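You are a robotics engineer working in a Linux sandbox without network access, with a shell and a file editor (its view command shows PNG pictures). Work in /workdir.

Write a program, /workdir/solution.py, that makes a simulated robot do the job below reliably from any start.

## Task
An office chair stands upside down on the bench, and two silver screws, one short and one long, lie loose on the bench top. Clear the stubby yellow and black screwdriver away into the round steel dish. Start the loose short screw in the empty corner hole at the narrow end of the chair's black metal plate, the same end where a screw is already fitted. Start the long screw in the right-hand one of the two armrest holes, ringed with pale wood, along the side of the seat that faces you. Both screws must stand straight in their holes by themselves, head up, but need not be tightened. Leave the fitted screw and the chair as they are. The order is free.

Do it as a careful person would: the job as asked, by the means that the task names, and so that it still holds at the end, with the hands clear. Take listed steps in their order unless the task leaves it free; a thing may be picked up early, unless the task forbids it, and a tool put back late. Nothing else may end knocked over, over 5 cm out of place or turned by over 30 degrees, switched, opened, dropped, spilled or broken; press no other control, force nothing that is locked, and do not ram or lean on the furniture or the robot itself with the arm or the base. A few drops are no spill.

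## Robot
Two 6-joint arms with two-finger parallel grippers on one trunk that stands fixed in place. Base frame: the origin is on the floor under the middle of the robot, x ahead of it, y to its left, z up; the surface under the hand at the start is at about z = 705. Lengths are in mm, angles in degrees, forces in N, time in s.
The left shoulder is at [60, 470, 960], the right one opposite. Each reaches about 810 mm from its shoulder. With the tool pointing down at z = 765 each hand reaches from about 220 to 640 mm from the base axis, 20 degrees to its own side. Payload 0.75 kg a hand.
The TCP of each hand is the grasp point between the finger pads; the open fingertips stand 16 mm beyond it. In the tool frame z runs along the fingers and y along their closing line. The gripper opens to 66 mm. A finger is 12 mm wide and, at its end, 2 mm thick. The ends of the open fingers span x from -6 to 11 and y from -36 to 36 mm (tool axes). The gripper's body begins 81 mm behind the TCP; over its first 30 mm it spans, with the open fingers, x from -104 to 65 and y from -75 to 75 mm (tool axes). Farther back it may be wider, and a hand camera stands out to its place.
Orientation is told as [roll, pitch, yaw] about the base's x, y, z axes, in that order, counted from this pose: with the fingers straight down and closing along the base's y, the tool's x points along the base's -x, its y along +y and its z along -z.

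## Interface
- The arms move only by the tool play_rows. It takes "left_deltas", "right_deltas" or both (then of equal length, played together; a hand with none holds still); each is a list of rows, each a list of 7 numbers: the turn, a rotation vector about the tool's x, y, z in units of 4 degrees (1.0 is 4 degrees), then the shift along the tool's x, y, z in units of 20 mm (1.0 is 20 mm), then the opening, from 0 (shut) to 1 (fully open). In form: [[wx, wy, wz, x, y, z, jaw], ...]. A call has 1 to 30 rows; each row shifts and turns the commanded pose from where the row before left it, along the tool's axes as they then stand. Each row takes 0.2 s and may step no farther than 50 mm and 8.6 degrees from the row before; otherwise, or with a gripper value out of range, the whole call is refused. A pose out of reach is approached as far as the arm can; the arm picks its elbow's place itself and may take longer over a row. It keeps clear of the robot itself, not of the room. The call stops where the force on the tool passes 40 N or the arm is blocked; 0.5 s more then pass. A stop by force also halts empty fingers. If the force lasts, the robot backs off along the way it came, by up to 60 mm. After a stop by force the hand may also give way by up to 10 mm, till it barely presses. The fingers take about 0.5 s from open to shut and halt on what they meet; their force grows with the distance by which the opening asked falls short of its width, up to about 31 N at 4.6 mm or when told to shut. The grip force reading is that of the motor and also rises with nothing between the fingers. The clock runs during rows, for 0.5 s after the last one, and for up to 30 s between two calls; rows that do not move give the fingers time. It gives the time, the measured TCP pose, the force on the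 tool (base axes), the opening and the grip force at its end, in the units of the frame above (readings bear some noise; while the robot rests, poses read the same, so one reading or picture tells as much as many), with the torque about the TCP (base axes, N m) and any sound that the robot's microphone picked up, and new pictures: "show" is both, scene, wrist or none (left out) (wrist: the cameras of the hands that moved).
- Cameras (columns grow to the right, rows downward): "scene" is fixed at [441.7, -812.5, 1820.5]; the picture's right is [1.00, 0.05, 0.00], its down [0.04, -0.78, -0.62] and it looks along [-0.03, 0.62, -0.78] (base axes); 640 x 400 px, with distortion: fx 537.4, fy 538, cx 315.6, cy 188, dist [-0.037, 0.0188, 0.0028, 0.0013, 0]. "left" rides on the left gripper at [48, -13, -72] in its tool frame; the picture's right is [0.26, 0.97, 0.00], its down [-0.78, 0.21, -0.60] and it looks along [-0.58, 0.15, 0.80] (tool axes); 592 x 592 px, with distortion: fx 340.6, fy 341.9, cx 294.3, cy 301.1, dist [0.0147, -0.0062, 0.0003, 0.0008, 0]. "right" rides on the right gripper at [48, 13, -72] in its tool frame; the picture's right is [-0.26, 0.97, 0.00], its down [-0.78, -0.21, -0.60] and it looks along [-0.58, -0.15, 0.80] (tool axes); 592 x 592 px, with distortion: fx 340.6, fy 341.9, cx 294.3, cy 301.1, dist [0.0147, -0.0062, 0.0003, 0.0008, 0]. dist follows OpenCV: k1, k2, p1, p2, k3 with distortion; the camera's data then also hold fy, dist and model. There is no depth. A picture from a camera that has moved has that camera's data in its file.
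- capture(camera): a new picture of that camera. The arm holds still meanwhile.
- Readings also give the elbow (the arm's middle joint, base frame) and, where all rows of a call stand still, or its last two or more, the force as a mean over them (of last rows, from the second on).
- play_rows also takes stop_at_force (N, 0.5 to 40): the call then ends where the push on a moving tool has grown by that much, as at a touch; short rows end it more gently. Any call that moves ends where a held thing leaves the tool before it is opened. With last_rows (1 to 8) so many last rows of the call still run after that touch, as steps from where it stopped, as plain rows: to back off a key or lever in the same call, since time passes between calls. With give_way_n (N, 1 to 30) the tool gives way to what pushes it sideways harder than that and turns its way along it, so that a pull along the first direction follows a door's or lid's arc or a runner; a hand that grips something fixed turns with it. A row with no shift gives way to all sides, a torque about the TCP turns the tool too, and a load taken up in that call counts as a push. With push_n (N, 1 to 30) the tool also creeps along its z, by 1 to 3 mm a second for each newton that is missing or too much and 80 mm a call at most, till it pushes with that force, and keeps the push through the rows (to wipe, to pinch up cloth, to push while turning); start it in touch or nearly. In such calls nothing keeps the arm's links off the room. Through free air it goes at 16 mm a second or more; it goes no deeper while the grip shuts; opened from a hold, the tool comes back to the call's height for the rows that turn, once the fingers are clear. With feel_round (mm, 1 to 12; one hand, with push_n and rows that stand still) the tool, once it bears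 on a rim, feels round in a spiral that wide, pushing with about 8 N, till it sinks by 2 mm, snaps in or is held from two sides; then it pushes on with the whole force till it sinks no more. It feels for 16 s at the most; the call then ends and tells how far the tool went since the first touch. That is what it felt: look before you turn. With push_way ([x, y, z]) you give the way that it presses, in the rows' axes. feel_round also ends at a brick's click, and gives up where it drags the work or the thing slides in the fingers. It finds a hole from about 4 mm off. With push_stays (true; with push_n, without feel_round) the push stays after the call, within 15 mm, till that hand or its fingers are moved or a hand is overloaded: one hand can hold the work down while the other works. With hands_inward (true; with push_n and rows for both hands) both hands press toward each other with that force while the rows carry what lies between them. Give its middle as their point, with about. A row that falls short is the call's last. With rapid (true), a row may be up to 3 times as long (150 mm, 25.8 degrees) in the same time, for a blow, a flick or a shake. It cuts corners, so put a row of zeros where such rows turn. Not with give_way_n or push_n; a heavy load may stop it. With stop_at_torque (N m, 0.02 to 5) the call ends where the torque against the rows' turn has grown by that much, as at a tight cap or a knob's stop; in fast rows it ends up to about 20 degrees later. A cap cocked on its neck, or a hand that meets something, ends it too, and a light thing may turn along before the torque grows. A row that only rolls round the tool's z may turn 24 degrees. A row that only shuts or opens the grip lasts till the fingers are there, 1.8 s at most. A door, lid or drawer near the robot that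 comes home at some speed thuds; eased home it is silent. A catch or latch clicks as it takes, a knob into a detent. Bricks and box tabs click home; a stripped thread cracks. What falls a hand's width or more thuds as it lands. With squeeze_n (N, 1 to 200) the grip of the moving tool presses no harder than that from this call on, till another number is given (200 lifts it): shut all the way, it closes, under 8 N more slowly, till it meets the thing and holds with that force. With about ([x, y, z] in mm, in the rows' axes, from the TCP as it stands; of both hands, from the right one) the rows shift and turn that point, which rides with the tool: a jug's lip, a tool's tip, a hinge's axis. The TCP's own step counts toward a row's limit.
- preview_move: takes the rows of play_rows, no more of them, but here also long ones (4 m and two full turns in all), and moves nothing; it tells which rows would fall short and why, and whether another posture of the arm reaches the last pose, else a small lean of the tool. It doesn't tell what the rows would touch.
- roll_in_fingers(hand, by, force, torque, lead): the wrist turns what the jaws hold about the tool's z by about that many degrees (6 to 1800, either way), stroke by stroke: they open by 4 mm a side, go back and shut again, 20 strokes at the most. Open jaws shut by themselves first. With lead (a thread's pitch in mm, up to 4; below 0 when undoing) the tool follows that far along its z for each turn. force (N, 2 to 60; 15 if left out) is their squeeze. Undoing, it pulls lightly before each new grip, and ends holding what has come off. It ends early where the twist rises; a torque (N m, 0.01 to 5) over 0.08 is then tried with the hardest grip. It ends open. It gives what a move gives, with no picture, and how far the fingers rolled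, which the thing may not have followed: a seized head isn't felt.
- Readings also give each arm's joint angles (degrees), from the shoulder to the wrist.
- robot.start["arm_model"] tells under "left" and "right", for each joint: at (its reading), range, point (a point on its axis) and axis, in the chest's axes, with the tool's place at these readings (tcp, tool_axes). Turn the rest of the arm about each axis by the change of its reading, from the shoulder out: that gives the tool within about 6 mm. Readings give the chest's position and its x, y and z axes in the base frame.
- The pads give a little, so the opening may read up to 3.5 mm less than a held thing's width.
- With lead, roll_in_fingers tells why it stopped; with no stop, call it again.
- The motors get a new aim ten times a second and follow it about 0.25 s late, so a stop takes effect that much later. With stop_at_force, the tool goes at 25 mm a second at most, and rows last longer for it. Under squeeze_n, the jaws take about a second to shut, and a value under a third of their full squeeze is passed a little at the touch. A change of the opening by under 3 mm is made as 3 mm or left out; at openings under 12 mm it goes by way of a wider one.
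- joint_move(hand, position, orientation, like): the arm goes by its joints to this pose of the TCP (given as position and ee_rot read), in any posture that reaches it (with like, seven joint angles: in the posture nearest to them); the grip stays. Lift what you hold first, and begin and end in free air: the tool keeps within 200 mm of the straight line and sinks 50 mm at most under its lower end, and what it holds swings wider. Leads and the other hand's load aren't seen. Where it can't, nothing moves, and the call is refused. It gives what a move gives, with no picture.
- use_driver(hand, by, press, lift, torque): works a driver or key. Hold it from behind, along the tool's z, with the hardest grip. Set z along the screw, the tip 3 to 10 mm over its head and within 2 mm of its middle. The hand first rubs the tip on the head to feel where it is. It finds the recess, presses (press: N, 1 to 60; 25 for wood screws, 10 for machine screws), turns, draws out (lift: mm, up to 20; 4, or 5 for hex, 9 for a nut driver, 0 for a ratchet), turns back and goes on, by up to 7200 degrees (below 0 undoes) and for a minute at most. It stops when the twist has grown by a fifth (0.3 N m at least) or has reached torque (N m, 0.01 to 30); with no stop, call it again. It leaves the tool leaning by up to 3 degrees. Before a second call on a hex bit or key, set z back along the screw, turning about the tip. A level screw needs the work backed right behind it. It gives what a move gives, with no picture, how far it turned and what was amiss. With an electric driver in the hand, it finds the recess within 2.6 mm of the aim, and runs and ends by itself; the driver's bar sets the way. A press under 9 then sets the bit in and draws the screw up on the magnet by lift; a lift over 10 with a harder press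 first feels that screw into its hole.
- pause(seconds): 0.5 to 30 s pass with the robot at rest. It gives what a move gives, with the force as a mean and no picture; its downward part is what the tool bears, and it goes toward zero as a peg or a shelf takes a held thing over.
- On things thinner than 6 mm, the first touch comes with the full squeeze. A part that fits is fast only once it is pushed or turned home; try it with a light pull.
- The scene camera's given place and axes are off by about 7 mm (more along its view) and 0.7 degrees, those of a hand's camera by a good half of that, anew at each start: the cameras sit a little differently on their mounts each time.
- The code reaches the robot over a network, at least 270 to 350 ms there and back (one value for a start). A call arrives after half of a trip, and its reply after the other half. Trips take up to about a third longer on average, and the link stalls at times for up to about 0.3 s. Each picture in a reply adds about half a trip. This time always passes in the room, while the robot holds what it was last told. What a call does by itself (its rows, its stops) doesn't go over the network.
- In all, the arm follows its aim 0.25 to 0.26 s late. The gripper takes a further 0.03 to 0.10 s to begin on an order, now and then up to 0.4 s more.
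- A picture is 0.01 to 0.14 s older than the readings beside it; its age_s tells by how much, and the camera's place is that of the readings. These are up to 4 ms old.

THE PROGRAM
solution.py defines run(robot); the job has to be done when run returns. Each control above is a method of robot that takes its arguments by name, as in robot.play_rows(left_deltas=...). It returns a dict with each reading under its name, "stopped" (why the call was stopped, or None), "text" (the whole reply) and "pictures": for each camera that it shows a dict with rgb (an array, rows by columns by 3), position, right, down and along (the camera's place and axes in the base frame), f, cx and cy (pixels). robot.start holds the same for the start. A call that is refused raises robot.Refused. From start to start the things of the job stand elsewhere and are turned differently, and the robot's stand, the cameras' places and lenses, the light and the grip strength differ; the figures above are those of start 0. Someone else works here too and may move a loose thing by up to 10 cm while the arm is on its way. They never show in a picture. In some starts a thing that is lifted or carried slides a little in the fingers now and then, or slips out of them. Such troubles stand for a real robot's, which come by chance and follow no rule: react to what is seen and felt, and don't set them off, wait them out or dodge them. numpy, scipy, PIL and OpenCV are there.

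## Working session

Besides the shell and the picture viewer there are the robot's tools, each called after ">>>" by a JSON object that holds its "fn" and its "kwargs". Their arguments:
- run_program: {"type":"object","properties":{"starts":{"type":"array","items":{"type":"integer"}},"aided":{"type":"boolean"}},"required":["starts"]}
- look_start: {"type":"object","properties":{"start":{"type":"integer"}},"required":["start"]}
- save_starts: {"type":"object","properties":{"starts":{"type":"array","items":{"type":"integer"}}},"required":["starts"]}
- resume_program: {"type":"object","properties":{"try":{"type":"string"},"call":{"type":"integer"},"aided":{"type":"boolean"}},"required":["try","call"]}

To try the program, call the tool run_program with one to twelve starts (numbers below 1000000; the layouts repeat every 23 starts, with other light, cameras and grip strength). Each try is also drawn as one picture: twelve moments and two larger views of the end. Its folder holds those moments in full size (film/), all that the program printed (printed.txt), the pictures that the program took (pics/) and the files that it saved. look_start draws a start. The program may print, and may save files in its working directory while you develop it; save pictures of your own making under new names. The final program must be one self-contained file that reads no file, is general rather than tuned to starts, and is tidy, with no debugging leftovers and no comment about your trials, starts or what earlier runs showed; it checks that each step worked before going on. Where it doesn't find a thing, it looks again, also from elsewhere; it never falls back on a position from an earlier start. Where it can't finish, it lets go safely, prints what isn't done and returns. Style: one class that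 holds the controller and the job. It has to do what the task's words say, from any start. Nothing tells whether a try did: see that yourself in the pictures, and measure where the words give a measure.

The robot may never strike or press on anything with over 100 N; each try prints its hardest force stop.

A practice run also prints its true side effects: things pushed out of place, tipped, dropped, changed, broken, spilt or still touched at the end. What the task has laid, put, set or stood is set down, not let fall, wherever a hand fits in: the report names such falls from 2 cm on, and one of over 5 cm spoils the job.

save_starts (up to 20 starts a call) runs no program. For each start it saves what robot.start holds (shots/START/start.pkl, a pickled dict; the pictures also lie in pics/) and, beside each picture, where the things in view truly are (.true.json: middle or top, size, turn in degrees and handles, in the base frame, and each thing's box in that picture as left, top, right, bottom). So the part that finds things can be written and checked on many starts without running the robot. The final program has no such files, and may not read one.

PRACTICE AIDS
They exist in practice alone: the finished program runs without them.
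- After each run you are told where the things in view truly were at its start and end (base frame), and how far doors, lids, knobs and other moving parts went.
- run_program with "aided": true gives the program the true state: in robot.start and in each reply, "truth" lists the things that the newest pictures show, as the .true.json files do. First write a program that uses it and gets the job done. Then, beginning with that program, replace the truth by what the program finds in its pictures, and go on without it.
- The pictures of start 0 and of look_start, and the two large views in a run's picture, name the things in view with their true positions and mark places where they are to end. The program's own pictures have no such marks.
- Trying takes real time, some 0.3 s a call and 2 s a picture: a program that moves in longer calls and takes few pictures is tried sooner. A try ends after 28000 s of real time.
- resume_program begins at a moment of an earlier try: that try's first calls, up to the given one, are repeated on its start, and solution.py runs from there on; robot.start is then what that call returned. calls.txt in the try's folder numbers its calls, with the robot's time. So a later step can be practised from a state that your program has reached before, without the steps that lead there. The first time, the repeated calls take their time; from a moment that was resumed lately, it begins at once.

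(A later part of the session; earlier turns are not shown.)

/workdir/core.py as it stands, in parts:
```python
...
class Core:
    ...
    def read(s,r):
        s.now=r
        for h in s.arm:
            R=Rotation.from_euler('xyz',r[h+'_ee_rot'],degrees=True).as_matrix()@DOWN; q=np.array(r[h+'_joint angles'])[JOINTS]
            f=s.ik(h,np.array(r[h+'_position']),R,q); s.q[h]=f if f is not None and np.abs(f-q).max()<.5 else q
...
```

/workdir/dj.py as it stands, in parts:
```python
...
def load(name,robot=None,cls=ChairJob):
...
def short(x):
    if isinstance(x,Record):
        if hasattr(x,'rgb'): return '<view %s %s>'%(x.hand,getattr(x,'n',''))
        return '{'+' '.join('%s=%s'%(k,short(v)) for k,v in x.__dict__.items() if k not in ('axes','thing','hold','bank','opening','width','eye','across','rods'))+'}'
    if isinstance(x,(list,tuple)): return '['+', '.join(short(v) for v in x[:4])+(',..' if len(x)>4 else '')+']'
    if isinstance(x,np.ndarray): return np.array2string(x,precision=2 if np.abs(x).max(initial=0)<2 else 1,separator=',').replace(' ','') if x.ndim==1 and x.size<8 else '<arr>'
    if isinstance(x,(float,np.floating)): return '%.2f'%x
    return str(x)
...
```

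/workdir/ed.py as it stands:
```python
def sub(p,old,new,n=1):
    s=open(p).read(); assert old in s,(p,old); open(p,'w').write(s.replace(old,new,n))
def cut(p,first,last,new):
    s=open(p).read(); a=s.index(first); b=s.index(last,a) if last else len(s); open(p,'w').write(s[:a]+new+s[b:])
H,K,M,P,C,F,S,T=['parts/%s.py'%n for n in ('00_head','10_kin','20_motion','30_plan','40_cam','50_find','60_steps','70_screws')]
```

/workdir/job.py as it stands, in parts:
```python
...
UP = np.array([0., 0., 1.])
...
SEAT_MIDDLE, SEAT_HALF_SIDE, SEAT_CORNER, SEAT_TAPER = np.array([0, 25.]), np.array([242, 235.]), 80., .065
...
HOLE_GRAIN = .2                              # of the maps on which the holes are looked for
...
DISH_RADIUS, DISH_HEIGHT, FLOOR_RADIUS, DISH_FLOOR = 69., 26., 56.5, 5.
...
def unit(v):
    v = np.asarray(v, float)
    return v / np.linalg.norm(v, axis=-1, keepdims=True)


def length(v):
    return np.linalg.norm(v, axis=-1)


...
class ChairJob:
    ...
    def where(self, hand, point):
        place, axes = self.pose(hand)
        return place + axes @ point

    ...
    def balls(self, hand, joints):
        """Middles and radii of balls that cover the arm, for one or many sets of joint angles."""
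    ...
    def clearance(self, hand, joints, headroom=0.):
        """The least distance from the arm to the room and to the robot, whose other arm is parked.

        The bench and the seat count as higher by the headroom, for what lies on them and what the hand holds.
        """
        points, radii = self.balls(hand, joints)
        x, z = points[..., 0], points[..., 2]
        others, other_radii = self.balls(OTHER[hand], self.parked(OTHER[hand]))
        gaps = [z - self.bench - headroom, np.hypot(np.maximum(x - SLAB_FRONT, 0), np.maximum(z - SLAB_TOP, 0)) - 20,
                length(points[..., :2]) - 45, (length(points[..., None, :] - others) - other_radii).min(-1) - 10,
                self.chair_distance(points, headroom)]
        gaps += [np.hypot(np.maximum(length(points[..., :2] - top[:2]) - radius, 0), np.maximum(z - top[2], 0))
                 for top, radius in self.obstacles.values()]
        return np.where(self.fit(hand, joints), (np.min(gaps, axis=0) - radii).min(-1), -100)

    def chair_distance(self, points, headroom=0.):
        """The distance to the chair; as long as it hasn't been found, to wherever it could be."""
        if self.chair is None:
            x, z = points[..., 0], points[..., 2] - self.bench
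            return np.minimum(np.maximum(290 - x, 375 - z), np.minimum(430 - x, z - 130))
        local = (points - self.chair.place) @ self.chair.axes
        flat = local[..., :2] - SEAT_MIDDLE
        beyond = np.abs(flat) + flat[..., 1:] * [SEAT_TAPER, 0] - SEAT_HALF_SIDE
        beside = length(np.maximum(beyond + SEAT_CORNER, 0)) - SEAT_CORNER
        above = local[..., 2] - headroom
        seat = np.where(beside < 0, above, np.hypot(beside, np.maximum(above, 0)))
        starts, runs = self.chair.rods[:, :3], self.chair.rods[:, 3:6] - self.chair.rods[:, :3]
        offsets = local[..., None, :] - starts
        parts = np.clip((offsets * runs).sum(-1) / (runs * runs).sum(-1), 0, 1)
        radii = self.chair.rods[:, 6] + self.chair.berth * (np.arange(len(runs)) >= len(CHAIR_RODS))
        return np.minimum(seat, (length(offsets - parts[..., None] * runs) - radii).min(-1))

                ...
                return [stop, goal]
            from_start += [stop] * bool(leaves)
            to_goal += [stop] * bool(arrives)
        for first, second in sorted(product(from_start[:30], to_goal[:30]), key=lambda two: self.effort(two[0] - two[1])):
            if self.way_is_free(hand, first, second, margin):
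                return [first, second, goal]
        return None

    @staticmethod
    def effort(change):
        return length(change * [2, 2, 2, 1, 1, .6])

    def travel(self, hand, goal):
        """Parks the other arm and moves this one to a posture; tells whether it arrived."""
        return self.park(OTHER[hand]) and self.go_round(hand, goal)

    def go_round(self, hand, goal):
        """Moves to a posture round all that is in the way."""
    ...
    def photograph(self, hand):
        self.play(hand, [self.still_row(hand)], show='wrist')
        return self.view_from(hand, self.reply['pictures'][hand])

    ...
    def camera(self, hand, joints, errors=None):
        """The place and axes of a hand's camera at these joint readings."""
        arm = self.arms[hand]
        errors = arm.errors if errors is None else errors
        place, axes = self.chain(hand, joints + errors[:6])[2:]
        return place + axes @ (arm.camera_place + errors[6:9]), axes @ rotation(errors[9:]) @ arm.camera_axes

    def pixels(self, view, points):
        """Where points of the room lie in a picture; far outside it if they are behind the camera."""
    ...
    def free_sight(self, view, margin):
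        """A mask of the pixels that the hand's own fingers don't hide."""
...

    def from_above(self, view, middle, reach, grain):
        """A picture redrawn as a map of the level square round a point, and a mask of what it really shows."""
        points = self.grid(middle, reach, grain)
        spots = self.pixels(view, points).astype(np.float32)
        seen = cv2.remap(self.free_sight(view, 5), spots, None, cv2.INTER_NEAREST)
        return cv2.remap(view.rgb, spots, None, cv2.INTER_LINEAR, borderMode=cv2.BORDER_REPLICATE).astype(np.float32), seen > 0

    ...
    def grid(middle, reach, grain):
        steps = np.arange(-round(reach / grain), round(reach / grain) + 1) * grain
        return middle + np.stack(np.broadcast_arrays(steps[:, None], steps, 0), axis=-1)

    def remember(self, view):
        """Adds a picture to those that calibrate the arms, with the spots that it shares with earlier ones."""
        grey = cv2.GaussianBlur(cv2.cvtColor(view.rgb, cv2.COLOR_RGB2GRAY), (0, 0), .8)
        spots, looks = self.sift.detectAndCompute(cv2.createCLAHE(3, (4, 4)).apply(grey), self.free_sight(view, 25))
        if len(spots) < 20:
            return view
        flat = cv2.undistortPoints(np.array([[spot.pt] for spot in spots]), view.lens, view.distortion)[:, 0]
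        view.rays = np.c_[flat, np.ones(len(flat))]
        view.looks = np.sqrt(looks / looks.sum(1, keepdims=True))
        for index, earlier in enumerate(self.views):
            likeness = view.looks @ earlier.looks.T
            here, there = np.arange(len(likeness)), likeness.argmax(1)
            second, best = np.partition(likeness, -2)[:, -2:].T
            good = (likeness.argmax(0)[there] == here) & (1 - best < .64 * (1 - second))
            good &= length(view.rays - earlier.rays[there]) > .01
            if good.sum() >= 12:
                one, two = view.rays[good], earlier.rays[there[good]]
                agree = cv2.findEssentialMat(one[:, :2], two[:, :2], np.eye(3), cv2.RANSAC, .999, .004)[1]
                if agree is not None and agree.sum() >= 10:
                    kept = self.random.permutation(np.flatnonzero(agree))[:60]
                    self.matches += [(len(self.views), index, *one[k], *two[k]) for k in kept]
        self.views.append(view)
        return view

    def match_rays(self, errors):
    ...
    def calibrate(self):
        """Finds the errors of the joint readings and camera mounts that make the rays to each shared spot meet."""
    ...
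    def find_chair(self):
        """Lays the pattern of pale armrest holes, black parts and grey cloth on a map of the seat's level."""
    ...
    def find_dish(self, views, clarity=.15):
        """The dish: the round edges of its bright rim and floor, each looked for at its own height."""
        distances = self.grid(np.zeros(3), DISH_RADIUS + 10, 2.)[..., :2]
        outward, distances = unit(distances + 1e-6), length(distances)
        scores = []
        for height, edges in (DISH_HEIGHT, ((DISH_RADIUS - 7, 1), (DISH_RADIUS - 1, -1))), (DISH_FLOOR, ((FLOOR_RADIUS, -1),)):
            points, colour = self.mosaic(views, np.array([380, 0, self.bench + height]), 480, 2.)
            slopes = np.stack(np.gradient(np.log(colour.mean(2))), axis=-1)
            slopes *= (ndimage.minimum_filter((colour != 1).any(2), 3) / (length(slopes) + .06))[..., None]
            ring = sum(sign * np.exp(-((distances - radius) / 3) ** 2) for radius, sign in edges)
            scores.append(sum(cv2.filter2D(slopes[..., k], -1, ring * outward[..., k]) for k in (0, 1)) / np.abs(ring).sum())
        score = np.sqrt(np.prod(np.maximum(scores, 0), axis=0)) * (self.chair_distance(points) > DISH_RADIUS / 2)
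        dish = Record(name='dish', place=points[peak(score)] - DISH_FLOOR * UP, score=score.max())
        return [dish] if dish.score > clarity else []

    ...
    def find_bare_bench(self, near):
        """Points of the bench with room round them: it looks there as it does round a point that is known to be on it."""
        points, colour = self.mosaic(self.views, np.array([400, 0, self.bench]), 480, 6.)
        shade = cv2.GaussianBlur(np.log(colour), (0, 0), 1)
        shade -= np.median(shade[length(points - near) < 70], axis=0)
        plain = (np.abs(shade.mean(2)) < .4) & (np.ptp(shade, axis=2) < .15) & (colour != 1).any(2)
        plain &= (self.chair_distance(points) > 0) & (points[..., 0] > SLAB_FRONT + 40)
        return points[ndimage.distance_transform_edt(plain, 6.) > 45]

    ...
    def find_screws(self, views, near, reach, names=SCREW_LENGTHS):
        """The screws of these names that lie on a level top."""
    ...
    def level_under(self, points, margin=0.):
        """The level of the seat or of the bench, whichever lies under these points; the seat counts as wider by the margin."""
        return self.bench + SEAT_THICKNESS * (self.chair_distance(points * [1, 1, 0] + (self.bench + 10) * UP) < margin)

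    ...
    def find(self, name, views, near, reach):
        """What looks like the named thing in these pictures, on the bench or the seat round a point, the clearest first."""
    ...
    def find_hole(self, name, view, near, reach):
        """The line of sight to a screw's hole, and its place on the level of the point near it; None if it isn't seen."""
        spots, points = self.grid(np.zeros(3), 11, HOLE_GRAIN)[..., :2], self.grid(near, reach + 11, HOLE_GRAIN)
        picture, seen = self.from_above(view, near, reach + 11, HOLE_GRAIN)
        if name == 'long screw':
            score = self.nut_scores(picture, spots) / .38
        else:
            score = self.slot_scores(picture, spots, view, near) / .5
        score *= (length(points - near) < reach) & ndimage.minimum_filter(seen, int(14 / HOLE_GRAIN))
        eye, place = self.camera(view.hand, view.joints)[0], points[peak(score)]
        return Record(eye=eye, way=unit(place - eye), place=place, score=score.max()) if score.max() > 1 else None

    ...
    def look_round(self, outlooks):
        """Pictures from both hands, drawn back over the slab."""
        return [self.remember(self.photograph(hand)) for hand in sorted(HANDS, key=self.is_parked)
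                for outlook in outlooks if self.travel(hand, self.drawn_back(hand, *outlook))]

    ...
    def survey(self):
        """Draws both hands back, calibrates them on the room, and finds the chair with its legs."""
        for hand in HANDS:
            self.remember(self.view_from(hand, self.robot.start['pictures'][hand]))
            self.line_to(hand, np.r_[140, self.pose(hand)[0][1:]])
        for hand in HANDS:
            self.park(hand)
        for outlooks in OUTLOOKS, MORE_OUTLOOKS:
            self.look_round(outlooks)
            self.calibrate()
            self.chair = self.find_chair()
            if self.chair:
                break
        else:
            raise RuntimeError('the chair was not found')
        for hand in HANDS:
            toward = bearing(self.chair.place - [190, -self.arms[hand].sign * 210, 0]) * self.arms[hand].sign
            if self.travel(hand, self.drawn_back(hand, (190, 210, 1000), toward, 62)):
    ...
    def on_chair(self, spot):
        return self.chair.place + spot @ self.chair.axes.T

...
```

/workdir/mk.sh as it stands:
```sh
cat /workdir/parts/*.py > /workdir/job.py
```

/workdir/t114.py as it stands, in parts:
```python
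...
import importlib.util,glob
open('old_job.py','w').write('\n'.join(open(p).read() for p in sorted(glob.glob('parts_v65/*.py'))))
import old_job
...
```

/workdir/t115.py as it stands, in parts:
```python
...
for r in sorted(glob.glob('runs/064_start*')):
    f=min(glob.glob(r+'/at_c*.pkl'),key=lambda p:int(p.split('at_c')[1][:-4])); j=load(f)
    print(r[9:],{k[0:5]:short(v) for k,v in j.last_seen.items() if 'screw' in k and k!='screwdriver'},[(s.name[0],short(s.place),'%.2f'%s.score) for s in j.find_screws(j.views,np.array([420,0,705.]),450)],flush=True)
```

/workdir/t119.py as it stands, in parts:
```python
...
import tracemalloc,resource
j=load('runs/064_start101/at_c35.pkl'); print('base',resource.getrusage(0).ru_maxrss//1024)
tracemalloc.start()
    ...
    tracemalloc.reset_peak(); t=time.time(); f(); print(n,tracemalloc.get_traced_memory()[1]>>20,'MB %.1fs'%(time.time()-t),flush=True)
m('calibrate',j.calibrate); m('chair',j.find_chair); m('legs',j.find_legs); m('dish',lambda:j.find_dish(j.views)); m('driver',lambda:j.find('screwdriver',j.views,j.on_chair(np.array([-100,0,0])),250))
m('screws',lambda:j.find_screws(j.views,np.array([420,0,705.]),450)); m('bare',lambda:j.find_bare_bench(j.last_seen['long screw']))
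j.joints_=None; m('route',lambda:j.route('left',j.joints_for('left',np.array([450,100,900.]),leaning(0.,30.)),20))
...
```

View /workdir/m.png

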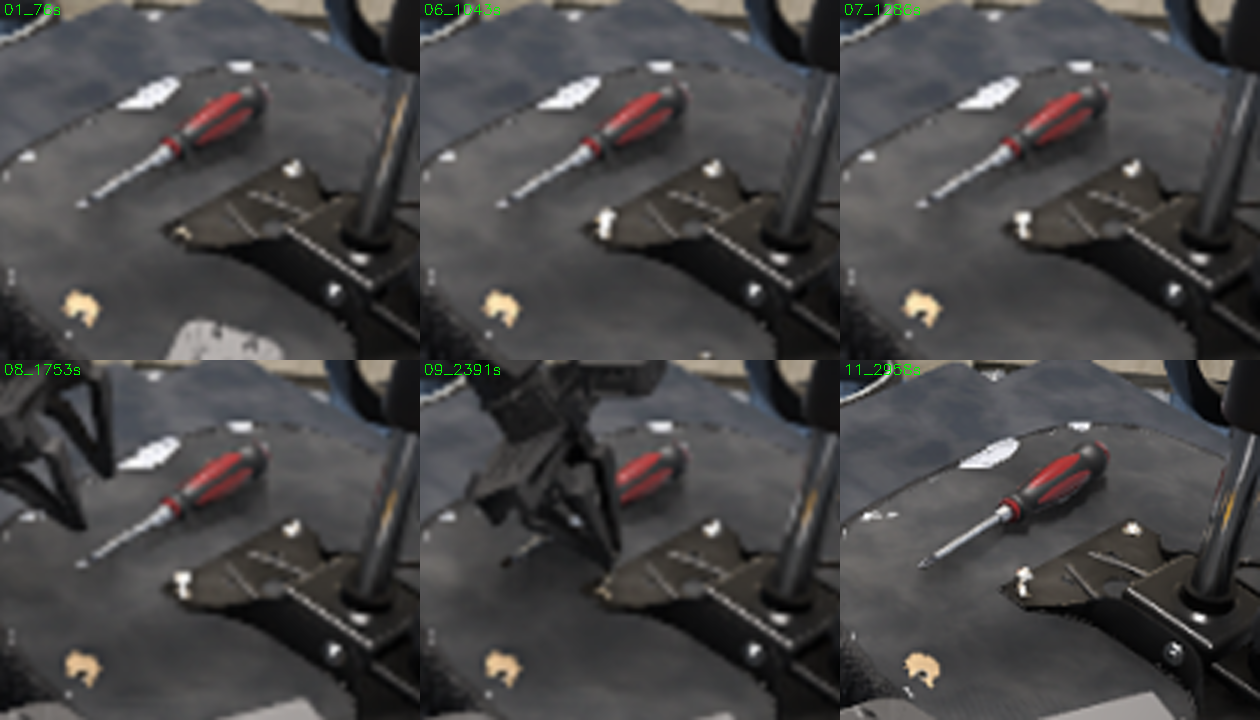

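```bash
cd /workdir; cat > e8.py <<'E'
from ed import *
cut(C,"    def from_above(","    @staticmethod\n    def grid(",'''    def from_above(self, view, points):
        """A picture redrawn as a map of a grid of points, and a mask of what it really shows."""
        spots = self.pixels(view, points).astype(np.float32)
        seen = cv2.remap(self.free_sight(view, 5), spots, None, cv2.INTER_NEAREST)
        return np.float32(cv2.remap(view.rgb, spots, None, cv2.INTER_LINEAR, borderMode=cv2.BORDER_REPLICATE)), seen > 0

    def mosaic(self, views, middle, reach, grain):
        """The points of a level square, and their colour as most pictures show it, with 1 for a middling grey."""
        points, colours = self.grid(middle, reach, grain), []
        greys = [np.float32(np.percentile(view.rgb[self.free_sight(view, 5) > 0], 30, axis=0) + 5) for view in views]
        for strip in np.array_split(points, len(points) // 80 + 1):
            layers = []
            for view, grey in zip(views, greys):
                picture, seen = self.from_above(view, strip)
                seen &= unit(self.camera(view.hand, view.joints)[0] - strip)[..., 2] > .3
                layers.append(np.where(seen[..., None], (picture + 5) / grey, np.inf))
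            layers = np.sort(layers, axis=0)
            count = np.isfinite(layers).sum(0, keepdims=True)
            halves = [np.take_along_axis(layers, np.maximum(index, 0), 0)[0] for index in ((count - 1) // 2, count // 2)]
            colours.append(np.where(count[0] > 0, np.mean(halves, axis=0), 1))
        return points, np.vstack(colours)

''')
sub(F,"self.from_above(view, near, reach + 11, HOLE_GRAIN)","self.from_above(view, points)")
cut(P,"        local = (points - self.chair.place) @ self.chair.axes\n","        seat = np.where(",'''        local = (points - self.chair.place) @ self.chair.axes
        beside, above = self.beside_seat(points), local[..., 2] - headroom
''')
sub(P,"    def chair_distance(",'''    def beside_seat(self, points):
        """How far points lie outside the seat's outline, seen from above."""
        flat = ((points - self.chair.place) @ self.chair.axes)[..., :2] - SEAT_MIDDLE
        beyond = np.abs(flat) + flat[..., 1:] * [SEAT_TAPER, 0] - SEAT_HALF_SIDE
        return length(np.maximum(beyond + SEAT_CORNER, 0)) - SEAT_CORNER

    def chair_distance(''')
sub(P,"""        points, radii = self.balls(hand, joints)
        x, z""","""        if len(joints) > 400:
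            return np.concatenate([self.clearance(hand, half, headroom) for half in np.array_split(joints, 2)])
        points, radii = self.balls(hand, joints)
        x, z""")
sub(F,"(self.chair_distance(points) > DISH_RADIUS / 2)","(self.beside_seat(points) > DISH_RADIUS / 2)")
sub(F,"plain &= (self.chair_distance(points) > 0)","plain &= (self.beside_seat(points) > 0)")
sub(F,"(self.chair_distance(points * [1, 1, 0] + (self.bench + 10) * UP) < margin)","(self.beside_seat(points) < margin)")
sub(S,"        return [self.remember(self.photograph(hand)) for hand in sorted","        return [self.photograph(hand) for hand in sorted")
sub(S,"""            self.look_round(outlooks)
            self.calibrate()""","""            for view in self.look_round(outlooks):
                self.remember(view)
            self.calibrate()""")
sub(C,"""        if len(spots) < 20:
            return view
""","""        if len(spots) < 20:
            return
""")
sub(C,"""        self.views.append(view)
        return view
""","""        self.views.append(view)
""")
E
python3 e8.py; sh mk.sh; grep -n "remember(" job.py; python3 t119.py; cat > t120.py <<'E'
from dj import *
import glob
open('old_job.py','w').write('\n'.join(open(p).read() for p in sorted(glob.glob('parts_v66/*.py'))))
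import old_job
for r in '064_start101','064_start97':
  f=min(glob.glob('runs/'+r+'/at_c*.pkl'),key=lambda p:int(p.split('at_c')[1][:-4]))
  for cls in ChairJob,old_job.ChairJob:
    k=load(f,cls=cls); k.random=np.random.default_rng(1)
    print(short(k.find_chair().place),short(k.find_dish(k.views)),[short(t.place) for t in k.find('screwdriver',k.views,k.on_chair(np.array([-100,0,0])),250)],[short(s.place) for s in k.find_screws(k.views,np.array([420,0,705.]),450)],len(k.find_bare_bench(k.last_seen['long screw'])),k.level_under(np.array([[300,0,900],[600,0,700.]]),20),k.level_under(np.array([600,0,700.])),flush=True)
E
python3 t120.py
```

```text
564:    def remember(self, view):
980:            self.remember(self.view_from(hand, self.robot.start['pictures'][hand]))
986:                self.remember(view)
996:                self.remember(self.photograph(hand))
base 195
calibrate 2 MB 0.2s
chair 21 MB 0.8s
legs 2 MB 0.1s
dish 39 MB 1.3s
driver 24 MB 1.8s
screws 70 MB 8.2s
bare 6 MB 0.3s
route 1 MB 0.0s
handy 43 MB 2.2s
look 11 MB 0.2s
fit 51 MB 0.5s
max 278
[644.,-138.,785.] [{name=dish place=[246.,-186.,705.] score=0.51}] ['[434.5,-160.3,785.]'] ['[314.,67.2,702.2]', '[283.9,-14.5,704.8]'] 4208 [705. 785.] 785.0
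[644.,-138.,785.] [{name=dish place=[246.,-186.,705.] score=0.51}] ['[434.5,-160.3,785.]'] ['[314.,67.2,702.2]', '[283.9,-14.5,704.8]'] 4208 [705. 785.] 785.0
[530.,-315.,785.] [{name=dish place=[226.,-44.,705.] score=0.34}] ['[378.9,-179.5,785.]'] ['[371.6,32.7,709.2]', '[450.2,68.6,709.7]'] 3351 [705. 785.] 705.0
[530.,-315.,785.] [{name=dish place=[226.,-44.,705.] score=0.34}] ['[378.9,-179.5,785.]'] ['[371.6,32.7,709.2]', '[450.2,68.6,709.7]'] 3351 [705. 785.] 705.0
```

```bash
cd /workdir; cp -r parts parts_v67; cp job.py solution.py; python3 -c "import solution"; awk 'length>128' job.py
```

```text
(no output)
```

>>> {"fn": "run_program", "kwargs": {"starts": [210,211,212,213,214,215,216,217,218,219,220,221]}}

```text
start 210: the program ran to its end; ended at 2692 s after 1765 calls; force stops 0; side effects: none; picture: runs/067_start210/film.png
truly, at the start (base frame, mm): stubby screwdriver middle [515.0, -56.0, 801.0], turned -17.0 degrees; screw dish middle [274.0, -54.0, 718.0], turned -87.0 degrees; short screw middle [364.0, 169.0, 710.0], turned 0.0 degrees; near left plate hole top [641.0, 80.0, 780.0], turned -102.0 degrees; long screw middle [335.0, 86.0, 710.0], turned -90.0 degrees; near right armrest hole top [510.0, -65.0, 780.0], turned -102.0 degrees; castor middle [399.0, -2.0, 1167.0], turned -102.0 degrees; castor socket middle [567.0, -296.0, 1135.0], turned to 0.0 degrees (shut 0.0, open 360.0); gas lift middle [700.0, -27.0, 1061.0], slid to -0.0 (shut -100.0, open 0.0); five-star base middle [700.0, -27.0, 1120.0], turned to -0.0 degrees (shut 0.0, open 360.0); tension knob middle [700.0, -101.0, 852.0], turned to 360.0 degrees (shut 0.0, open 1440.0); tilt housing middle [700.0, -34.0, 840.0], turned to -0.0 degrees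 (shut 0.0, open 12.0)
truly, at the end (base frame, mm): stubby screwdriver middle [269.0, -50.0, 726.0], turned -151.0 degrees; screw dish middle [274.0, -54.0, 718.0], turned -87.0 degrees; short screw middle [640.0, 80.0, 793.0], turned 108.0 degrees; near left plate hole top [641.0, 80.0, 780.0], turned -102.0 degrees; long screw middle [508.0, -65.0, 797.0], turned 130.0 degrees; near right armrest hole top [510.0, -65.0, 780.0], turned -102.0 degrees; castor middle [399.0, -2.0, 1166.0], turned -102.0 degrees
truly, parts that move: castor socket turns from 0 (shut) to 360 (open) degrees: 0 at the start, 0 to 0 on the way, -0 at the end; gas lift slides from -100 (shut) to 0 (open) mm: -0 at the start, -0.5 to -0 on the way, -0.5 at the end; five-star base turns from 0 (shut) to 360 (open) degrees: -0 at the start, -0 to -0 on the way, -0 at the end; tension knob turns from 0 (shut) to 1440 (open) degrees: 360 at the start, 360 to 360 on the way, 360 at the end; tilt housing turns from 0 (shut) to 12 (open) degrees: -0 at the start, -0 to -0 on the way, -0 at the end; height lever turns from 0 (shut) to 12 (open) degrees: -0 at the start, -0 to -0 on the way, -0 at the end
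The job is done.

start 211: the program ran to its end; ended at 1568 s after 897 calls; force stops 0; side effects: none; picture: runs/067_start211/film.png
truly, at the start (base frame, mm): stubby screwdriver middle [515.0, 44.0, 801.0], turned -17.0 degrees; screw dish middle [303.0, -51.0, 718.0], turned -79.0 degrees; short screw middle [364.0, 269.0, 710.0], turned 0.0 degrees; near left plate hole top [641.0, 180.0, 780.0], turned -102.0 degrees; long screw middle [335.0, 186.0, 710.0], turned -90.0 degrees; near right armrest hole top [510.0, 35.0, 780.0], turned -102.0 degrees; castor middle [399.0, 98.0, 1167.0], turned -102.0 degrees; castor middle [645.0, 351.0, 1167.0], turned -102.0 degrees; castor socket middle [568.0, -196.0, 1135.0], turned to 0.0 degrees (shut 0.0, open 360.0); gas lift middle [700.0, 73.0, 1061.0], slid to -0.0 (shut -100.0, open 0.0); five-star base middle [700.0, 73.0, 1120.0], turned to -0.0 degrees (shut 0.0, open 360.0); tension knob middle [700.0, -1.0, 852.0], turned to 360.0 degrees (shut 0.0, open 1440.0); tilt housing middle [700.0, 66.0, 840.0], turned to -0.0 degrees (shut 0.0, open 12.0); tilt mechanism middle [700.0, 79.0, 803.0], turned -90.0 degrees
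truly, at the end (base frame, mm): stubby screwdriver middle [305.0, -50.0, 725.0], turned -16.0 degrees; screw dish middle [303.0, -51.0, 718.0], turned -79.0 degrees; short screw middle [640.0, 181.0, 793.0], turned 165.0 degrees; near left plate hole top [641.0, 180.0, 780.0], turned -102.0 degrees; long screw middle [510.0, 36.0, 797.0], turned 145.0 degrees; near right armrest hole top [510.0, 35.0, 780.0], turned -102.0 degrees; castor middle [399.0, 98.0, 1167.0], turned -102.0 degrees
truly, parts that move: castor socket turns from 0 (shut) to 360 (open) degrees: 0 at the start, 0 to 0 on the way, 0 at the end; gas lift slides from -100 (shut) to 0 (open) mm: -0 at the start, -0.2 to -0 on the way, -0.2 at the end; five-star base turns from 0 (shut) to 360 (open) degrees: -0 at the start, -0 to -0 on the way, -0 at the end; tension knob turns from 0 (shut) to 1440 (open) degrees: 360 at the start, 360 to 360 on the way, 360 at the end; tilt housing turns from 0 (shut) to 12 (open) degrees: -0 at the start, -0 to -0 on the way, -0 at the end; height lever turns from 0 (shut) to 12 (open) degrees: -0 at the start, -0 to -0 on the way, -0 at the end
The job is done.

start 212: the program ran to its end; ended at 4156 s after 2539 calls; force stops 1, the hardest at 42 N; side effects: none; picture: runs/067_start212/film.png
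truly, at the start (base frame, mm): stubby screwdriver middle [396.0, -191.0, 801.0], turned -62.0 degrees; screw dish middle [223.0, -42.0, 718.0], turned 61.0 degrees; short screw middle [447.0, 74.0, 710.0], turned -45.0 degrees; near left plate hole top [581.0, -184.0, 780.0], turned -147.0 degrees; long screw middle [368.0, 37.0, 710.0], turned -135.0 degrees; near right armrest hole top [385.0, -194.0, 780.0], turned -147.0 degrees; castor socket middle [260.0, -391.0, 1135.0], turned to 0.0 degrees (shut 0.0, open 360.0); castor middle [358.0, -66.0, 1167.0], turned -149.0 degrees; gas lift middle [547.0, -302.0, 1061.0], slid to -0.0 (shut -100.0, open 0.0); five-star base middle [547.0, -302.0, 1120.0], turned to -1.6 degrees (shut 0.0, open 360.0); tension knob middle [494.0, -354.0, 852.0], turned to 360.0 degrees (shut 0.0, open 1440.0); tilt housing middle [542.0, -307.0, 840.0], turned to -0.0 degrees (shut 0.0, open 12.0); tilt mechanism middle [551.0, -297.0, 803.0], turned -135.0 degrees; height lever middle [633.0, -353.0, 845.0], turned to -0.0 degrees (shut 0.0, open 12.0); chair seat middle [569.0, -305.0, 745.0], turned -147.0 degrees; castor middle [711.0, -71.0, 1167.0], turned -150.0 degrees
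truly, at the end (base frame, mm): stubby screwdriver middle [207.0, -10.0, 730.0], turned -68.0 degrees; screw dish middle [225.0, -38.0, 718.0], turned 60.0 degrees; short screw middle [571.0, -177.0, 791.0], turned -128.0 degrees; near left plate hole top [581.0, -184.0, 780.0], turned -147.0 degrees; long screw middle [386.0, -195.0, 797.0], turned 5.0 degrees; near right armrest hole top [386.0, -194.0, 780.0], turned -147.0 degrees; castor socket middle [260.0, -390.0, 1134.0], turned to 0.0 degrees (shut 0.0, open 360.0); castor middle [359.0, -66.0, 1166.0], turned -149.0 degrees; tension knob middle [494.0, -354.0, 852.0], turned to 360.0 degrees (shut 0.0, open 1440.0); gas lift middle [547.0, -302.0, 1060.0], slid to -0.7 (shut -100.0, open 0.0); lint roller middle [116.0, -641.0, 731.0], turned -131.0 degrees; five-star base middle [547.0, -302.0, 1120.0], turned to -1.6 degrees (shut 0.0, open 360.0)
truly, parts that move: castor socket turns from 0 (shut) to 360 (open) degrees: 0 at the start, 0 to 0 on the way, 0 at the end; gas lift slides from -100 (shut) to 0 (open) mm: -0 at the start, -0.7 to -0 on the way, -0.7 at the end; five-star base turns from 0 (shut) to 360 (open) degrees: -1.6 at the start, -1.6 to -1.6 on the way, -1.6 at the end; tension knob turns from 0 (shut) to 1440 (open) degrees: 360 at the start, 360 to 360 on the way, 360 at the end; tilt housing turns from 0 (shut) to 12 (open) degrees: -0 at the start, -0 to -0 on the way, -0 at the end; height lever turns from 0 (shut) to 12 (open) degrees: -0 at the start, -0 to -0 on the way, -0 at the end
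The short screw is not started: no hand can move the short screw.

start 213: the program ran to its end; ended at 1465 s after 924 calls; force stops 0; side effects: none; picture: runs/067_start213/film.png
truly, at the start (base frame, mm): stubby screwdriver middle [465.0, -106.0, 801.0], turned -17.0 degrees; screw dish middle [238.0, -198.0, 718.0], turned -152.0 degrees; short screw middle [314.0, 119.0, 710.0], turned 0.0 degrees; near left plate hole top [591.0, 30.0, 780.0], turned -102.0 degrees; long screw middle [285.0, 36.0, 710.0], turned -90.0 degrees; near right armrest hole top [460.0, -115.0, 780.0], turned -102.0 degrees; castor socket middle [517.0, -346.0, 1135.0], turned to 0.0 degrees (shut 0.0, open 360.0); castor middle [349.0, -52.0, 1167.0], turned -102.0 degrees; gas lift middle [650.0, -77.0, 1061.0], slid to -0.0 (shut -100.0, open 0.0); five-star base middle [650.0, -77.0, 1120.0], turned to -0.0 degrees (shut 0.0, open 360.0); tension knob middle [650.0, -151.0, 852.0], turned to 360.0 degrees (shut 0.0, open 1440.0); castor middle [595.0, 201.0, 1167.0], turned -102.0 degrees; tilt housing middle [650.0, -84.0, 840.0], turned to -0.0 degrees (shut 0.0, open 12.0); tilt mechanism middle [650.0, -71.0, 803.0], turned -90.0 degrees; red screwdriver middle [644.0, 93.0, 800.0], turned 174.0 degrees; chair seat middle [668.0, -63.0, 745.0], turned -102.0 degrees
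truly, at the end (base frame, mm): stubby screwdriver middle [234.0, -196.0, 725.0], turned 141.0 degrees; screw dish middle [240.0, -196.0, 718.0], turned -152.0 degrees; short screw middle [590.0, 30.0, 793.0], turned 148.0 degrees; near left plate hole top [591.0, 30.0, 780.0], turned -102.0 degrees; near right armrest hole top [460.0, -115.0, 780.0], turned -102.0 degrees; castor middle [349.0, -52.0, 1167.0], turned -102.0 degrees; castor socket middle [518.0, -346.0, 1135.0], turned to 0.0 degrees (shut 0.0, open 360.0)
truly, parts that move: castor socket turns from 0 (shut) to 360 (open) degrees: 0 at the start, 0 to 0 on the way, 0 at the end; gas lift slides from -100 (shut) to 0 (open) mm: -0 at the start, -0.2 to -0 on the way, -0.2 at the end; five-star base turns from 0 (shut) to 360 (open) degrees: -0 at the start, -0 to -0 on the way, -0 at the end; tension knob turns from 0 (shut) to 1440 (open) degrees: 360 at the start, 360 to 360 on the way, 360 at the end; tilt housing turns from 0 (shut) to 12 (open) degrees: -0 at the start, -0 to -0 on the way, -0 at the end; height lever turns from 0 (shut) to 12 (open) degrees: -0 at the start, -0 to -0 on the way, -0 at the end
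The job is done.

start 214: the program ran to its end; ended at 1542 s after 878 calls; force stops 0; side effects: none; picture: runs/067_start214/film.png
truly, at the start (base frame, mm): stubby screwdriver middle [515.0, -56.0, 801.0], turned -17.0 degrees; screw dish middle [310.0, -176.0, 718.0], turned -98.0 degrees; short screw middle [364.0, 169.0, 710.0], turned 0.0 degrees; near left plate hole top [641.0, 80.0, 780.0], turned -102.0 degrees; long screw middle [335.0, 86.0, 710.0], turned -90.0 degrees; near right armrest hole top [510.0, -65.0, 780.0], turned -102.0 degrees; castor middle [399.0, -2.0, 1167.0], turned -102.0 degrees; castor socket middle [568.0, -296.0, 1135.0], turned to 0.0 degrees (shut 0.0, open 360.0); gas lift middle [700.0, -27.0, 1061.0], slid to -0.0 (shut -100.0, open 0.0); five-star base middle [700.0, -27.0, 1120.0], turned to -0.0 degrees (shut 0.0, open 360.0); tension knob middle [700.0, -101.0, 852.0], turned to 360.0 degrees (shut 0.0, open 1440.0); castor middle [645.0, 251.0, 1167.0], turned -102.0 degrees; tilt housing middle [700.0, -34.0, 840.0], turned to -0.0 degrees (shut 0.0, open 12.0)
truly, at the end (base frame, mm): stubby screwdriver middle [306.0, -163.0, 726.0], turned 151.0 degrees; screw dish middle [310.0, -176.0, 718.0], turned -98.0 degrees; short screw middle [640.0, 81.0, 793.0], turned 107.0 degrees; near left plate hole top [641.0, 80.0, 780.0], turned -102.0 degrees; long screw middle [509.0, -66.0, 797.0], turned -127.0 degrees; near right armrest hole top [510.0, -65.0, 780.0], turned -102.0 degrees; castor middle [399.0, -2.0, 1167.0], turned -102.0 degrees
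truly, parts that move: castor socket turns from 0 (shut) to 360 (open) degrees: 0 at the start, 0 to 0 on the way, 0 at the end; gas lift slides from -100 (shut) to 0 (open) mm: -0 at the start, -0.2 to -0 on the way, -0.2 at the end; five-star base turns from 0 (shut) to 360 (open) degrees: -0 at the start, -0 to -0 on the way, -0 at the end; tension knob turns from 0 (shut) to 1440 (open) degrees: 360 at the start, 360 to 360 on the way, 360 at the end; tilt housing turns from 0 (shut) to 12 (open) degrees: -0 at the start, -0 to -0 on the way, -0 at the end; height lever turns from 0 (shut) to 12 (open) degrees: -0 at the start, -0 to -0 on the way, -0 at the end
The job is done.

start 215: the program ran to its end; ended at 920 s after 496 calls; force stops 0; side effects: none; picture: runs/067_start215/film.png
truly, at the start (base frame, mm): stubby screwdriver middle [465.0, -56.0, 801.0], turned -17.0 degrees; screw dish middle [248.0, -111.0, 718.0], turned 120.0 degrees; short screw middle [314.0, 169.0, 710.0], turned 0.0 degrees; near left plate hole top [591.0, 80.0, 780.0], turned -102.0 degrees; long screw middle [285.0, 86.0, 710.0], turned -90.0 degrees; near right armrest hole top [460.0, -65.0, 780.0], turned -102.0 degrees; castor middle [349.0, -2.0, 1167.0], turned -102.0 degrees; castor middle [595.0, 251.0, 1167.0], turned -102.0 degrees; castor socket middle [517.0, -296.0, 1135.0], turned to 0.0 degrees (shut 0.0, open 360.0); red screwdriver middle [644.0, 143.0, 800.0], turned 174.0 degrees; gas lift middle [650.0, -27.0, 1061.0], slid to -0.0 (shut -100.0, open 0.0); five-star base middle [650.0, -27.0, 1120.0], turned to -0.0 degrees (shut 0.0, open 360.0); tilt housing middle [650.0, -34.0, 840.0], turned to -0.0 degrees (shut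 0.0, open 12.0); short screw middle [709.0, 80.0, 779.0], turned -82.0 degrees; tilt mechanism middle [650.0, -21.0, 803.0], turned -90.0 degrees; tension knob middle [650.0, -101.0, 852.0], turned to 360.0 degrees (shut 0.0, open 1440.0)
truly, at the end (base frame, mm): stubby screwdriver middle [240.0, -116.0, 726.0], turned -59.0 degrees; screw dish middle [248.0, -111.0, 718.0], turned 120.0 degrees; short screw middle [589.0, 80.0, 793.0], turned 151.0 degrees; near left plate hole top [591.0, 80.0, 780.0], turned -102.0 degrees; long screw middle [459.0, -64.0, 797.0], turned 84.0 degrees; near right armrest hole top [460.0, -65.0, 780.0], turned -102.0 degrees; castor middle [349.0, -2.0, 1167.0], turned -102.0 degrees; castor socket middle [517.0, -296.0, 1135.0], turned to -0.0 degrees (shut 0.0, open 360.0)
truly, parts that move: castor socket turns from 0 (shut) to 360 (open) degrees: 0 at the start, 0 to 0 on the way, -0 at the end; gas lift slides from -100 (shut) to 0 (open) mm: -0 at the start, -0.1 to -0 on the way, -0.1 at the end; five-star base turns from 0 (shut) to 360 (open) degrees: -0 at the start, -0 to -0 on the way, -0 at the end; tilt housing turns from 0 (shut) to 12 (open) degrees: -0 at the start, -0 to -0 on the way, -0 at the end; tension knob turns from 0 (shut) to 1440 (open) degrees: 360 at the start, 360 to 360 on the way, 360 at the end; height lever turns from 0 (shut) to 12 (open) degrees: -0 at the start, -0 to -0 on the way, -0 at the end
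The job is done.

start 216: the program ran to its end; ended at 6390 s after 4093 calls; force stops 1, the hardest at 40 N; side effects: none; picture: runs/067_start216/film.png
truly, at the start (base frame, mm): stubby screwdriver middle [465.0, -156.0, 801.0], turned -17.0 degrees; screw dish middle [249.0, -186.0, 718.0], turned -166.0 degrees; short screw middle [314.0, 69.0, 710.0], turned 0.0 degrees; near left plate hole top [591.0, -20.0, 780.0], turned -102.0 degrees; long screw middle [285.0, -14.0, 710.0], turned -90.0 degrees; near right armrest hole top [460.0, -165.0, 780.0], turned -102.0 degrees; castor socket middle [517.0, -396.0, 1135.0], turned to 0.0 degrees (shut 0.0, open 360.0); gas lift middle [650.0, -127.0, 1061.0], slid to -0.0 (shut -100.0, open 0.0); tension knob middle [650.0, -201.0, 852.0], turned to 360.0 degrees (shut 0.0, open 1440.0); five-star base middle [650.0, -127.0, 1120.0], turned to -0.0 degrees (shut 0.0, open 360.0); tilt housing middle [650.0, -134.0, 840.0], turned to -0.0 degrees (shut 0.0, open 12.0); tilt mechanism middle [650.0, -121.0, 803.0], turned -90.0 degrees; red screwdriver middle [644.0, 43.0, 800.0], turned 174.0 degrees; chair seat middle [668.0, -113.0, 745.0], turned -102.0 degrees; short screw middle [709.0, -20.0, 779.0], turned -82.0 degrees
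truly, at the end (base frame, mm): stubby screwdriver middle [240.0, -194.0, 726.0], turned -57.0 degrees; screw dish middle [247.0, -188.0, 718.0], turned -165.0 degrees; short screw middle [590.0, -19.0, 793.0], turned 78.0 degrees; near left plate hole top [591.0, -20.0, 780.0], turned -102.0 degrees; long screw middle [462.0, -166.0, 797.0], turned -138.0 degrees; near right armrest hole top [460.0, -165.0, 780.0], turned -102.0 degrees; castor middle [350.0, -102.0, 1166.0], turned -102.0 degrees; castor socket middle [518.0, -397.0, 1134.0], turned to 0.0 degrees (shut 0.0, open 360.0)
truly, parts that move: castor socket turns from 0 (shut) to 360 (open) degrees: 0 at the start, 0 to 0 on the way, 0 at the end; gas lift slides from -100 (shut) to 0 (open) mm: -0 at the start, -1 to -0 on the way, -1 at the end; tension knob turns from 0 (shut) to 1440 (open) degrees: 360 at the start, 360 to 360 on the way, 360 at the end; five-star base turns from 0 (shut) to 360 (open) degrees: -0 at the start, -0 to -0 on the way, -0 at the end; tilt housing turns from 0 (shut) to 12 (open) degrees: -0 at the start, -0 to -0 on the way, -0 at the end; height lever turns from 0 (shut) to 12 (open) degrees: -0 at the start, -0 to -0 on the way, -0 at the end
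The job is done.

start 217: the program ran to its end; ended at 3094 s after 1942 calls; force stops 0; side effects: none; picture: runs/067_start217/film.png
truly, at the start (base frame, mm): stubby screwdriver middle [465.0, -156.0, 801.0], turned -17.0 degrees; screw dish middle [264.0, -198.0, 718.0], turned 171.0 degrees; short screw middle [314.0, 69.0, 710.0], turned 0.0 degrees; near left plate hole top [591.0, -20.0, 780.0], turned -102.0 degrees; long screw middle [285.0, -14.0, 710.0], turned -90.0 degrees; near right armrest hole top [460.0, -165.0, 780.0], turned -102.0 degrees; castor middle [349.0, -102.0, 1167.0], turned -102.0 degrees; castor socket middle [518.0, -396.0, 1135.0], turned to 0.0 degrees (shut 0.0, open 360.0); castor middle [595.0, 151.0, 1167.0], turned -102.0 degrees; five-star base middle [650.0, -127.0, 1120.0], turned to -0.0 degrees (shut 0.0, open 360.0); gas lift middle [650.0, -127.0, 1061.0], slid to -0.0 (shut -100.0, open 0.0); tension knob middle [650.0, -201.0, 852.0], turned to 360.0 degrees (shut 0.0, open 1440.0); tilt housing middle [650.0, -134.0, 840.0], turned to -0.0 degrees (shut 0.0, open 12.0)
truly, at the end (base frame, mm): stubby screwdriver middle [261.0, -202.0, 726.0], turned -45.0 degrees; screw dish middle [264.0, -198.0, 718.0], turned 171.0 degrees; short screw middle [590.0, -20.0, 793.0], turned -178.0 degrees; near left plate hole top [591.0, -20.0, 780.0], turned -102.0 degrees; long screw middle [459.0, -167.0, 797.0], turned 169.0 degrees; near right armrest hole top [460.0, -165.0, 780.0], turned -102.0 degrees; castor middle [350.0, -102.0, 1166.0], turned -102.0 degrees; castor socket middle [518.0, -396.0, 1134.0], turned to -0.0 degrees (shut 0.0, open 360.0)
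truly, parts that move: castor socket turns from 0 (shut) to 360 (open) degrees: 0 at the start, 0 to 0 on the way, -0 at the end; five-star base turns from 0 (shut) to 360 (open) degrees: -0 at the start, -0 to -0 on the way, -0 at the end; gas lift slides from -100 (shut) to 0 (open) mm: -0 at the start, -0.6 to -0 on the way, -0.6 at the end; tension knob turns from 0 (shut) to 1440 (open) degrees: 360 at the start, 360 to 360 on the way, 360 at the end; tilt housing turns from 0 (shut) to 12 (open) degrees: -0 at the start, -0 to -0 on the way, -0 at the end; height lever turns from 0 (shut) to 12 (open) degrees: -0 at the start, -0 to -0 on the way, -0 at the end
The job is done.

start 218: the program ran to its end; ended at 2733 s after 1779 calls; force stops 0; side effects: none; picture: runs/067_start218/film.png
truly, at the start (base frame, mm): stubby screwdriver middle [465.0, -106.0, 801.0], turned -17.0 degrees; screw dish middle [263.0, -283.0, 718.0], turned -68.0 degrees; short screw middle [314.0, 119.0, 710.0], turned 0.0 degrees; near left plate hole top [591.0, 30.0, 780.0], turned -102.0 degrees; long screw middle [285.0, 36.0, 710.0], turned -90.0 degrees; near right armrest hole top [460.0, -115.0, 780.0], turned -102.0 degrees; castor middle [349.0, -52.0, 1167.0], turned -102.0 degrees; castor socket middle [518.0, -346.0, 1135.0], turned to 0.0 degrees (shut 0.0, open 360.0); gas lift middle [650.0, -77.0, 1061.0], slid to -0.0 (shut -100.0, open 0.0); five-star base middle [650.0, -77.0, 1120.0], turned to -0.0 degrees (shut 0.0, open 360.0); castor middle [595.0, 201.0, 1167.0], turned -102.0 degrees; tension knob middle [650.0, -151.0, 852.0], turned to 360.0 degrees (shut 0.0, open 1440.0); tilt housing middle [650.0, -84.0, 840.0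], turned to -0.0 degrees (shut 0.0, open 12.0); tilt mechanism middle [650.0, -71.0, 803.0], turned -90.0 degrees; chair seat middle [668.0, -63.0, 745.0], turned -102.0 degrees
truly, at the end (base frame, mm): stubby screwdriver middle [263.0, -283.0, 726.0], turned 137.0 degrees; screw dish middle [263.0, -283.0, 718.0], turned -68.0 degrees; short screw middle [590.0, 31.0, 793.0], turned 99.0 degrees; near left plate hole top [591.0, 30.0, 780.0], turned -102.0 degrees; long screw middle [459.0, -117.0, 797.0], turned -120.0 degrees; near right armrest hole top [460.0, -115.0, 780.0], turned -102.0 degrees; castor middle [349.0, -51.0, 1166.0], turned -102.0 degrees; castor socket middle [517.0, -346.0, 1134.0], turned to 0.0 degrees (shut 0.0, open 360.0)
truly, parts that move: castor socket turns from 0 (shut) to 360 (open) degrees: 0 at the start, 0 to 0 on the way, 0 at the end; gas lift slides from -100 (shut) to 0 (open) mm: -0 at the start, -0.6 to -0 on the way, -0.6 at the end; five-star base turns from 0 (shut) to 360 (open) degrees: -0 at the start, -0 to -0 on the way, -0 at the end; tension knob turns from 0 (shut) to 1440 (open) degrees: 360 at the start, 360 to 360 on the way, 360 at the end; tilt housing turns from 0 (shut) to 12 (open) degrees: -0 at the start, -0 to -0 on the way, -0 at the end; height lever turns from 0 (shut) to 12 (open) degrees: -0 at the start, -0 to -0 on the way, -0 at the end
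The job is done.

start 219: the program ran to its end; ended at 1250 s after 699 calls; force stops 0; side effects: none; picture: runs/067_start219/film.png
truly, at the start (base frame, mm): stubby screwdriver middle [465.0, -106.0, 801.0], turned -17.0 degrees; screw dish middle [259.0, -157.0, 718.0], turned 21.0 degrees; short screw middle [314.0, 119.0, 710.0], turned 0.0 degrees; near left plate hole top [591.0, 30.0, 780.0], turned -102.0 degrees; long screw middle [285.0, 36.0, 710.0], turned -90.0 degrees; near right armrest hole top [460.0, -115.0, 780.0], turned -102.0 degrees; castor middle [349.0, -52.0, 1167.0], turned -102.0 degrees; castor socket middle [517.0, -346.0, 1135.0], turned to 0.0 degrees (shut 0.0, open 360.0); gas lift middle [650.0, -77.0, 1061.0], slid to -0.0 (shut -100.0, open 0.0); tension knob middle [650.0, -151.0, 852.0], turned to 360.0 degrees (shut 0.0, open 1440.0); five-star base middle [650.0, -77.0, 1120.0], turned to -0.0 degrees (shut 0.0, open 360.0); tilt housing middle [650.0, -84.0, 840.0], turned to -0.0 degrees (shut 0.0, open 12.0); tilt mechanism middle [650.0, -71.0, 803.0], turned -90.0 degrees; castor middle [595.0, 201.0, 1167.0], turned -102.0 degrees; chair seat middle [668.0, -63.0, 745.0], turned -102.0 degrees; height lever middle [747.0, -52.0, 845.0], turned to -0.0 degrees (shut 0.0, open 12.0)
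truly, at the end (base frame, mm): stubby screwdriver middle [249.0, -165.0, 726.0], turned -41.0 degrees; screw dish middle [258.0, -159.0, 718.0], turned 21.0 degrees; short screw middle [590.0, 30.0, 793.0], turned 102.0 degrees; near left plate hole top [591.0, 30.0, 780.0], turned -102.0 degrees; long screw middle [459.0, -116.0, 797.0], turned 176.0 degrees; near right armrest hole top [460.0, -115.0, 780.0], turned -102.0 degrees; castor middle [349.0, -52.0, 1167.0], turned -102.0 degrees; castor socket middle [517.0, -346.0, 1135.0], turned to -0.0 degrees (shut 0.0, open 360.0)
truly, parts that move: castor socket turns from 0 (shut) to 360 (open) degrees: 0 at the start, 0 to 0 on the way, -0 at the end; gas lift slides from -100 (shut) to 0 (open) mm: -0 at the start, -0.1 to -0 on the way, -0.1 at the end; tension knob turns from 0 (shut) to 1440 (open) degrees: 360 at the start, 360 to 360 on the way, 360 at the end; five-star base turns from 0 (shut) to 360 (open) degrees: -0 at the start, -0 to -0 on the way, -0 at the end; tilt housing turns from 0 (shut) to 12 (open) degrees: -0 at the start, -0 to -0 on the way, -0 at the end; height lever turns from 0 (shut) to 12 (open) degrees: -0 at the start, -0 to -0 on the way, -0 at the end
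The job is done.

start 220: the program ran to its end; ended at 1313 s after 770 calls; force stops 0; side effects: none; picture: runs/067_start220/film.png
truly, at the start (base frame, mm): stubby screwdriver middle [465.0, -156.0, 801.0], turned -17.0 degrees; screw dish middle [256.0, -169.0, 718.0], turned 76.0 degrees; short screw middle [314.0, 69.0, 710.0], turned 0.0 degrees; near left plate hole top [591.0, -20.0, 780.0], turned -102.0 degrees; long screw middle [285.0, -14.0, 710.0], turned -90.0 degrees; near right armrest hole top [460.0, -165.0, 780.0], turned -102.0 degrees; castor middle [349.0, -102.0, 1167.0], turned -102.0 degrees; tension knob middle [650.0, -201.0, 852.0], turned to 360.0 degrees (shut 0.0, open 1440.0); gas lift middle [650.0, -127.0, 1061.0], slid to -0.0 (shut -100.0, open 0.0); castor middle [595.0, 151.0, 1167.0], turned -102.0 degrees; five-star base middle [650.0, -127.0, 1120.0], turned to -0.0 degrees (shut 0.0, open 360.0); tilt housing middle [650.0, -134.0, 840.0], turned to -0.0 degrees (shut 0.0, open 12.0); tilt mechanism middle [650.0, -121.0, 803.0], turned -90.0 degrees; chair seat middle [668.0, -113.0, 745.0], turned -102.0 degrees; height lever middle [747.0, -102.0, 845.0], turned to -0.0 degrees (shut 0.0, open 12.0); red screwdriver middle [644.0, 43.0, 800.0], turned 174.0 degrees
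truly, at the end (base frame, mm): stubby screwdriver middle [242.0, -167.0, 726.0], turned 133.0 degrees; screw dish middle [256.0, -169.0, 718.0], turned 76.0 degrees; short screw middle [590.0, -19.0, 793.0], turned 123.0 degrees; near left plate hole top [591.0, -20.0, 780.0], turned -102.0 degrees; castor middle [349.0, -102.0, 1167.0], turned -102.0 degrees
truly, parts that move: tension knob turns from 0 (shut) to 1440 (open) degrees: 360 at the start, 360 to 360 on the way, 360 at the end; gas lift slides from -100 (shut) to 0 (open) mm: -0 at the start, -0.2 to -0 on the way, -0.2 at the end; five-star base turns from 0 (shut) to 360 (open) degrees: -0 at the start, -0 to -0 on the way, -0 at the end; tilt housing turns from 0 (shut) to 12 (open) degrees: -0 at the start, -0 to -0 on the way, -0 at the end; height lever turns from 0 (shut) to 12 (open) degrees: -0 at the start, -0 to -0 on the way, -0 at the end
The job is done.

start 221: the simulator could not run this start; take another
```

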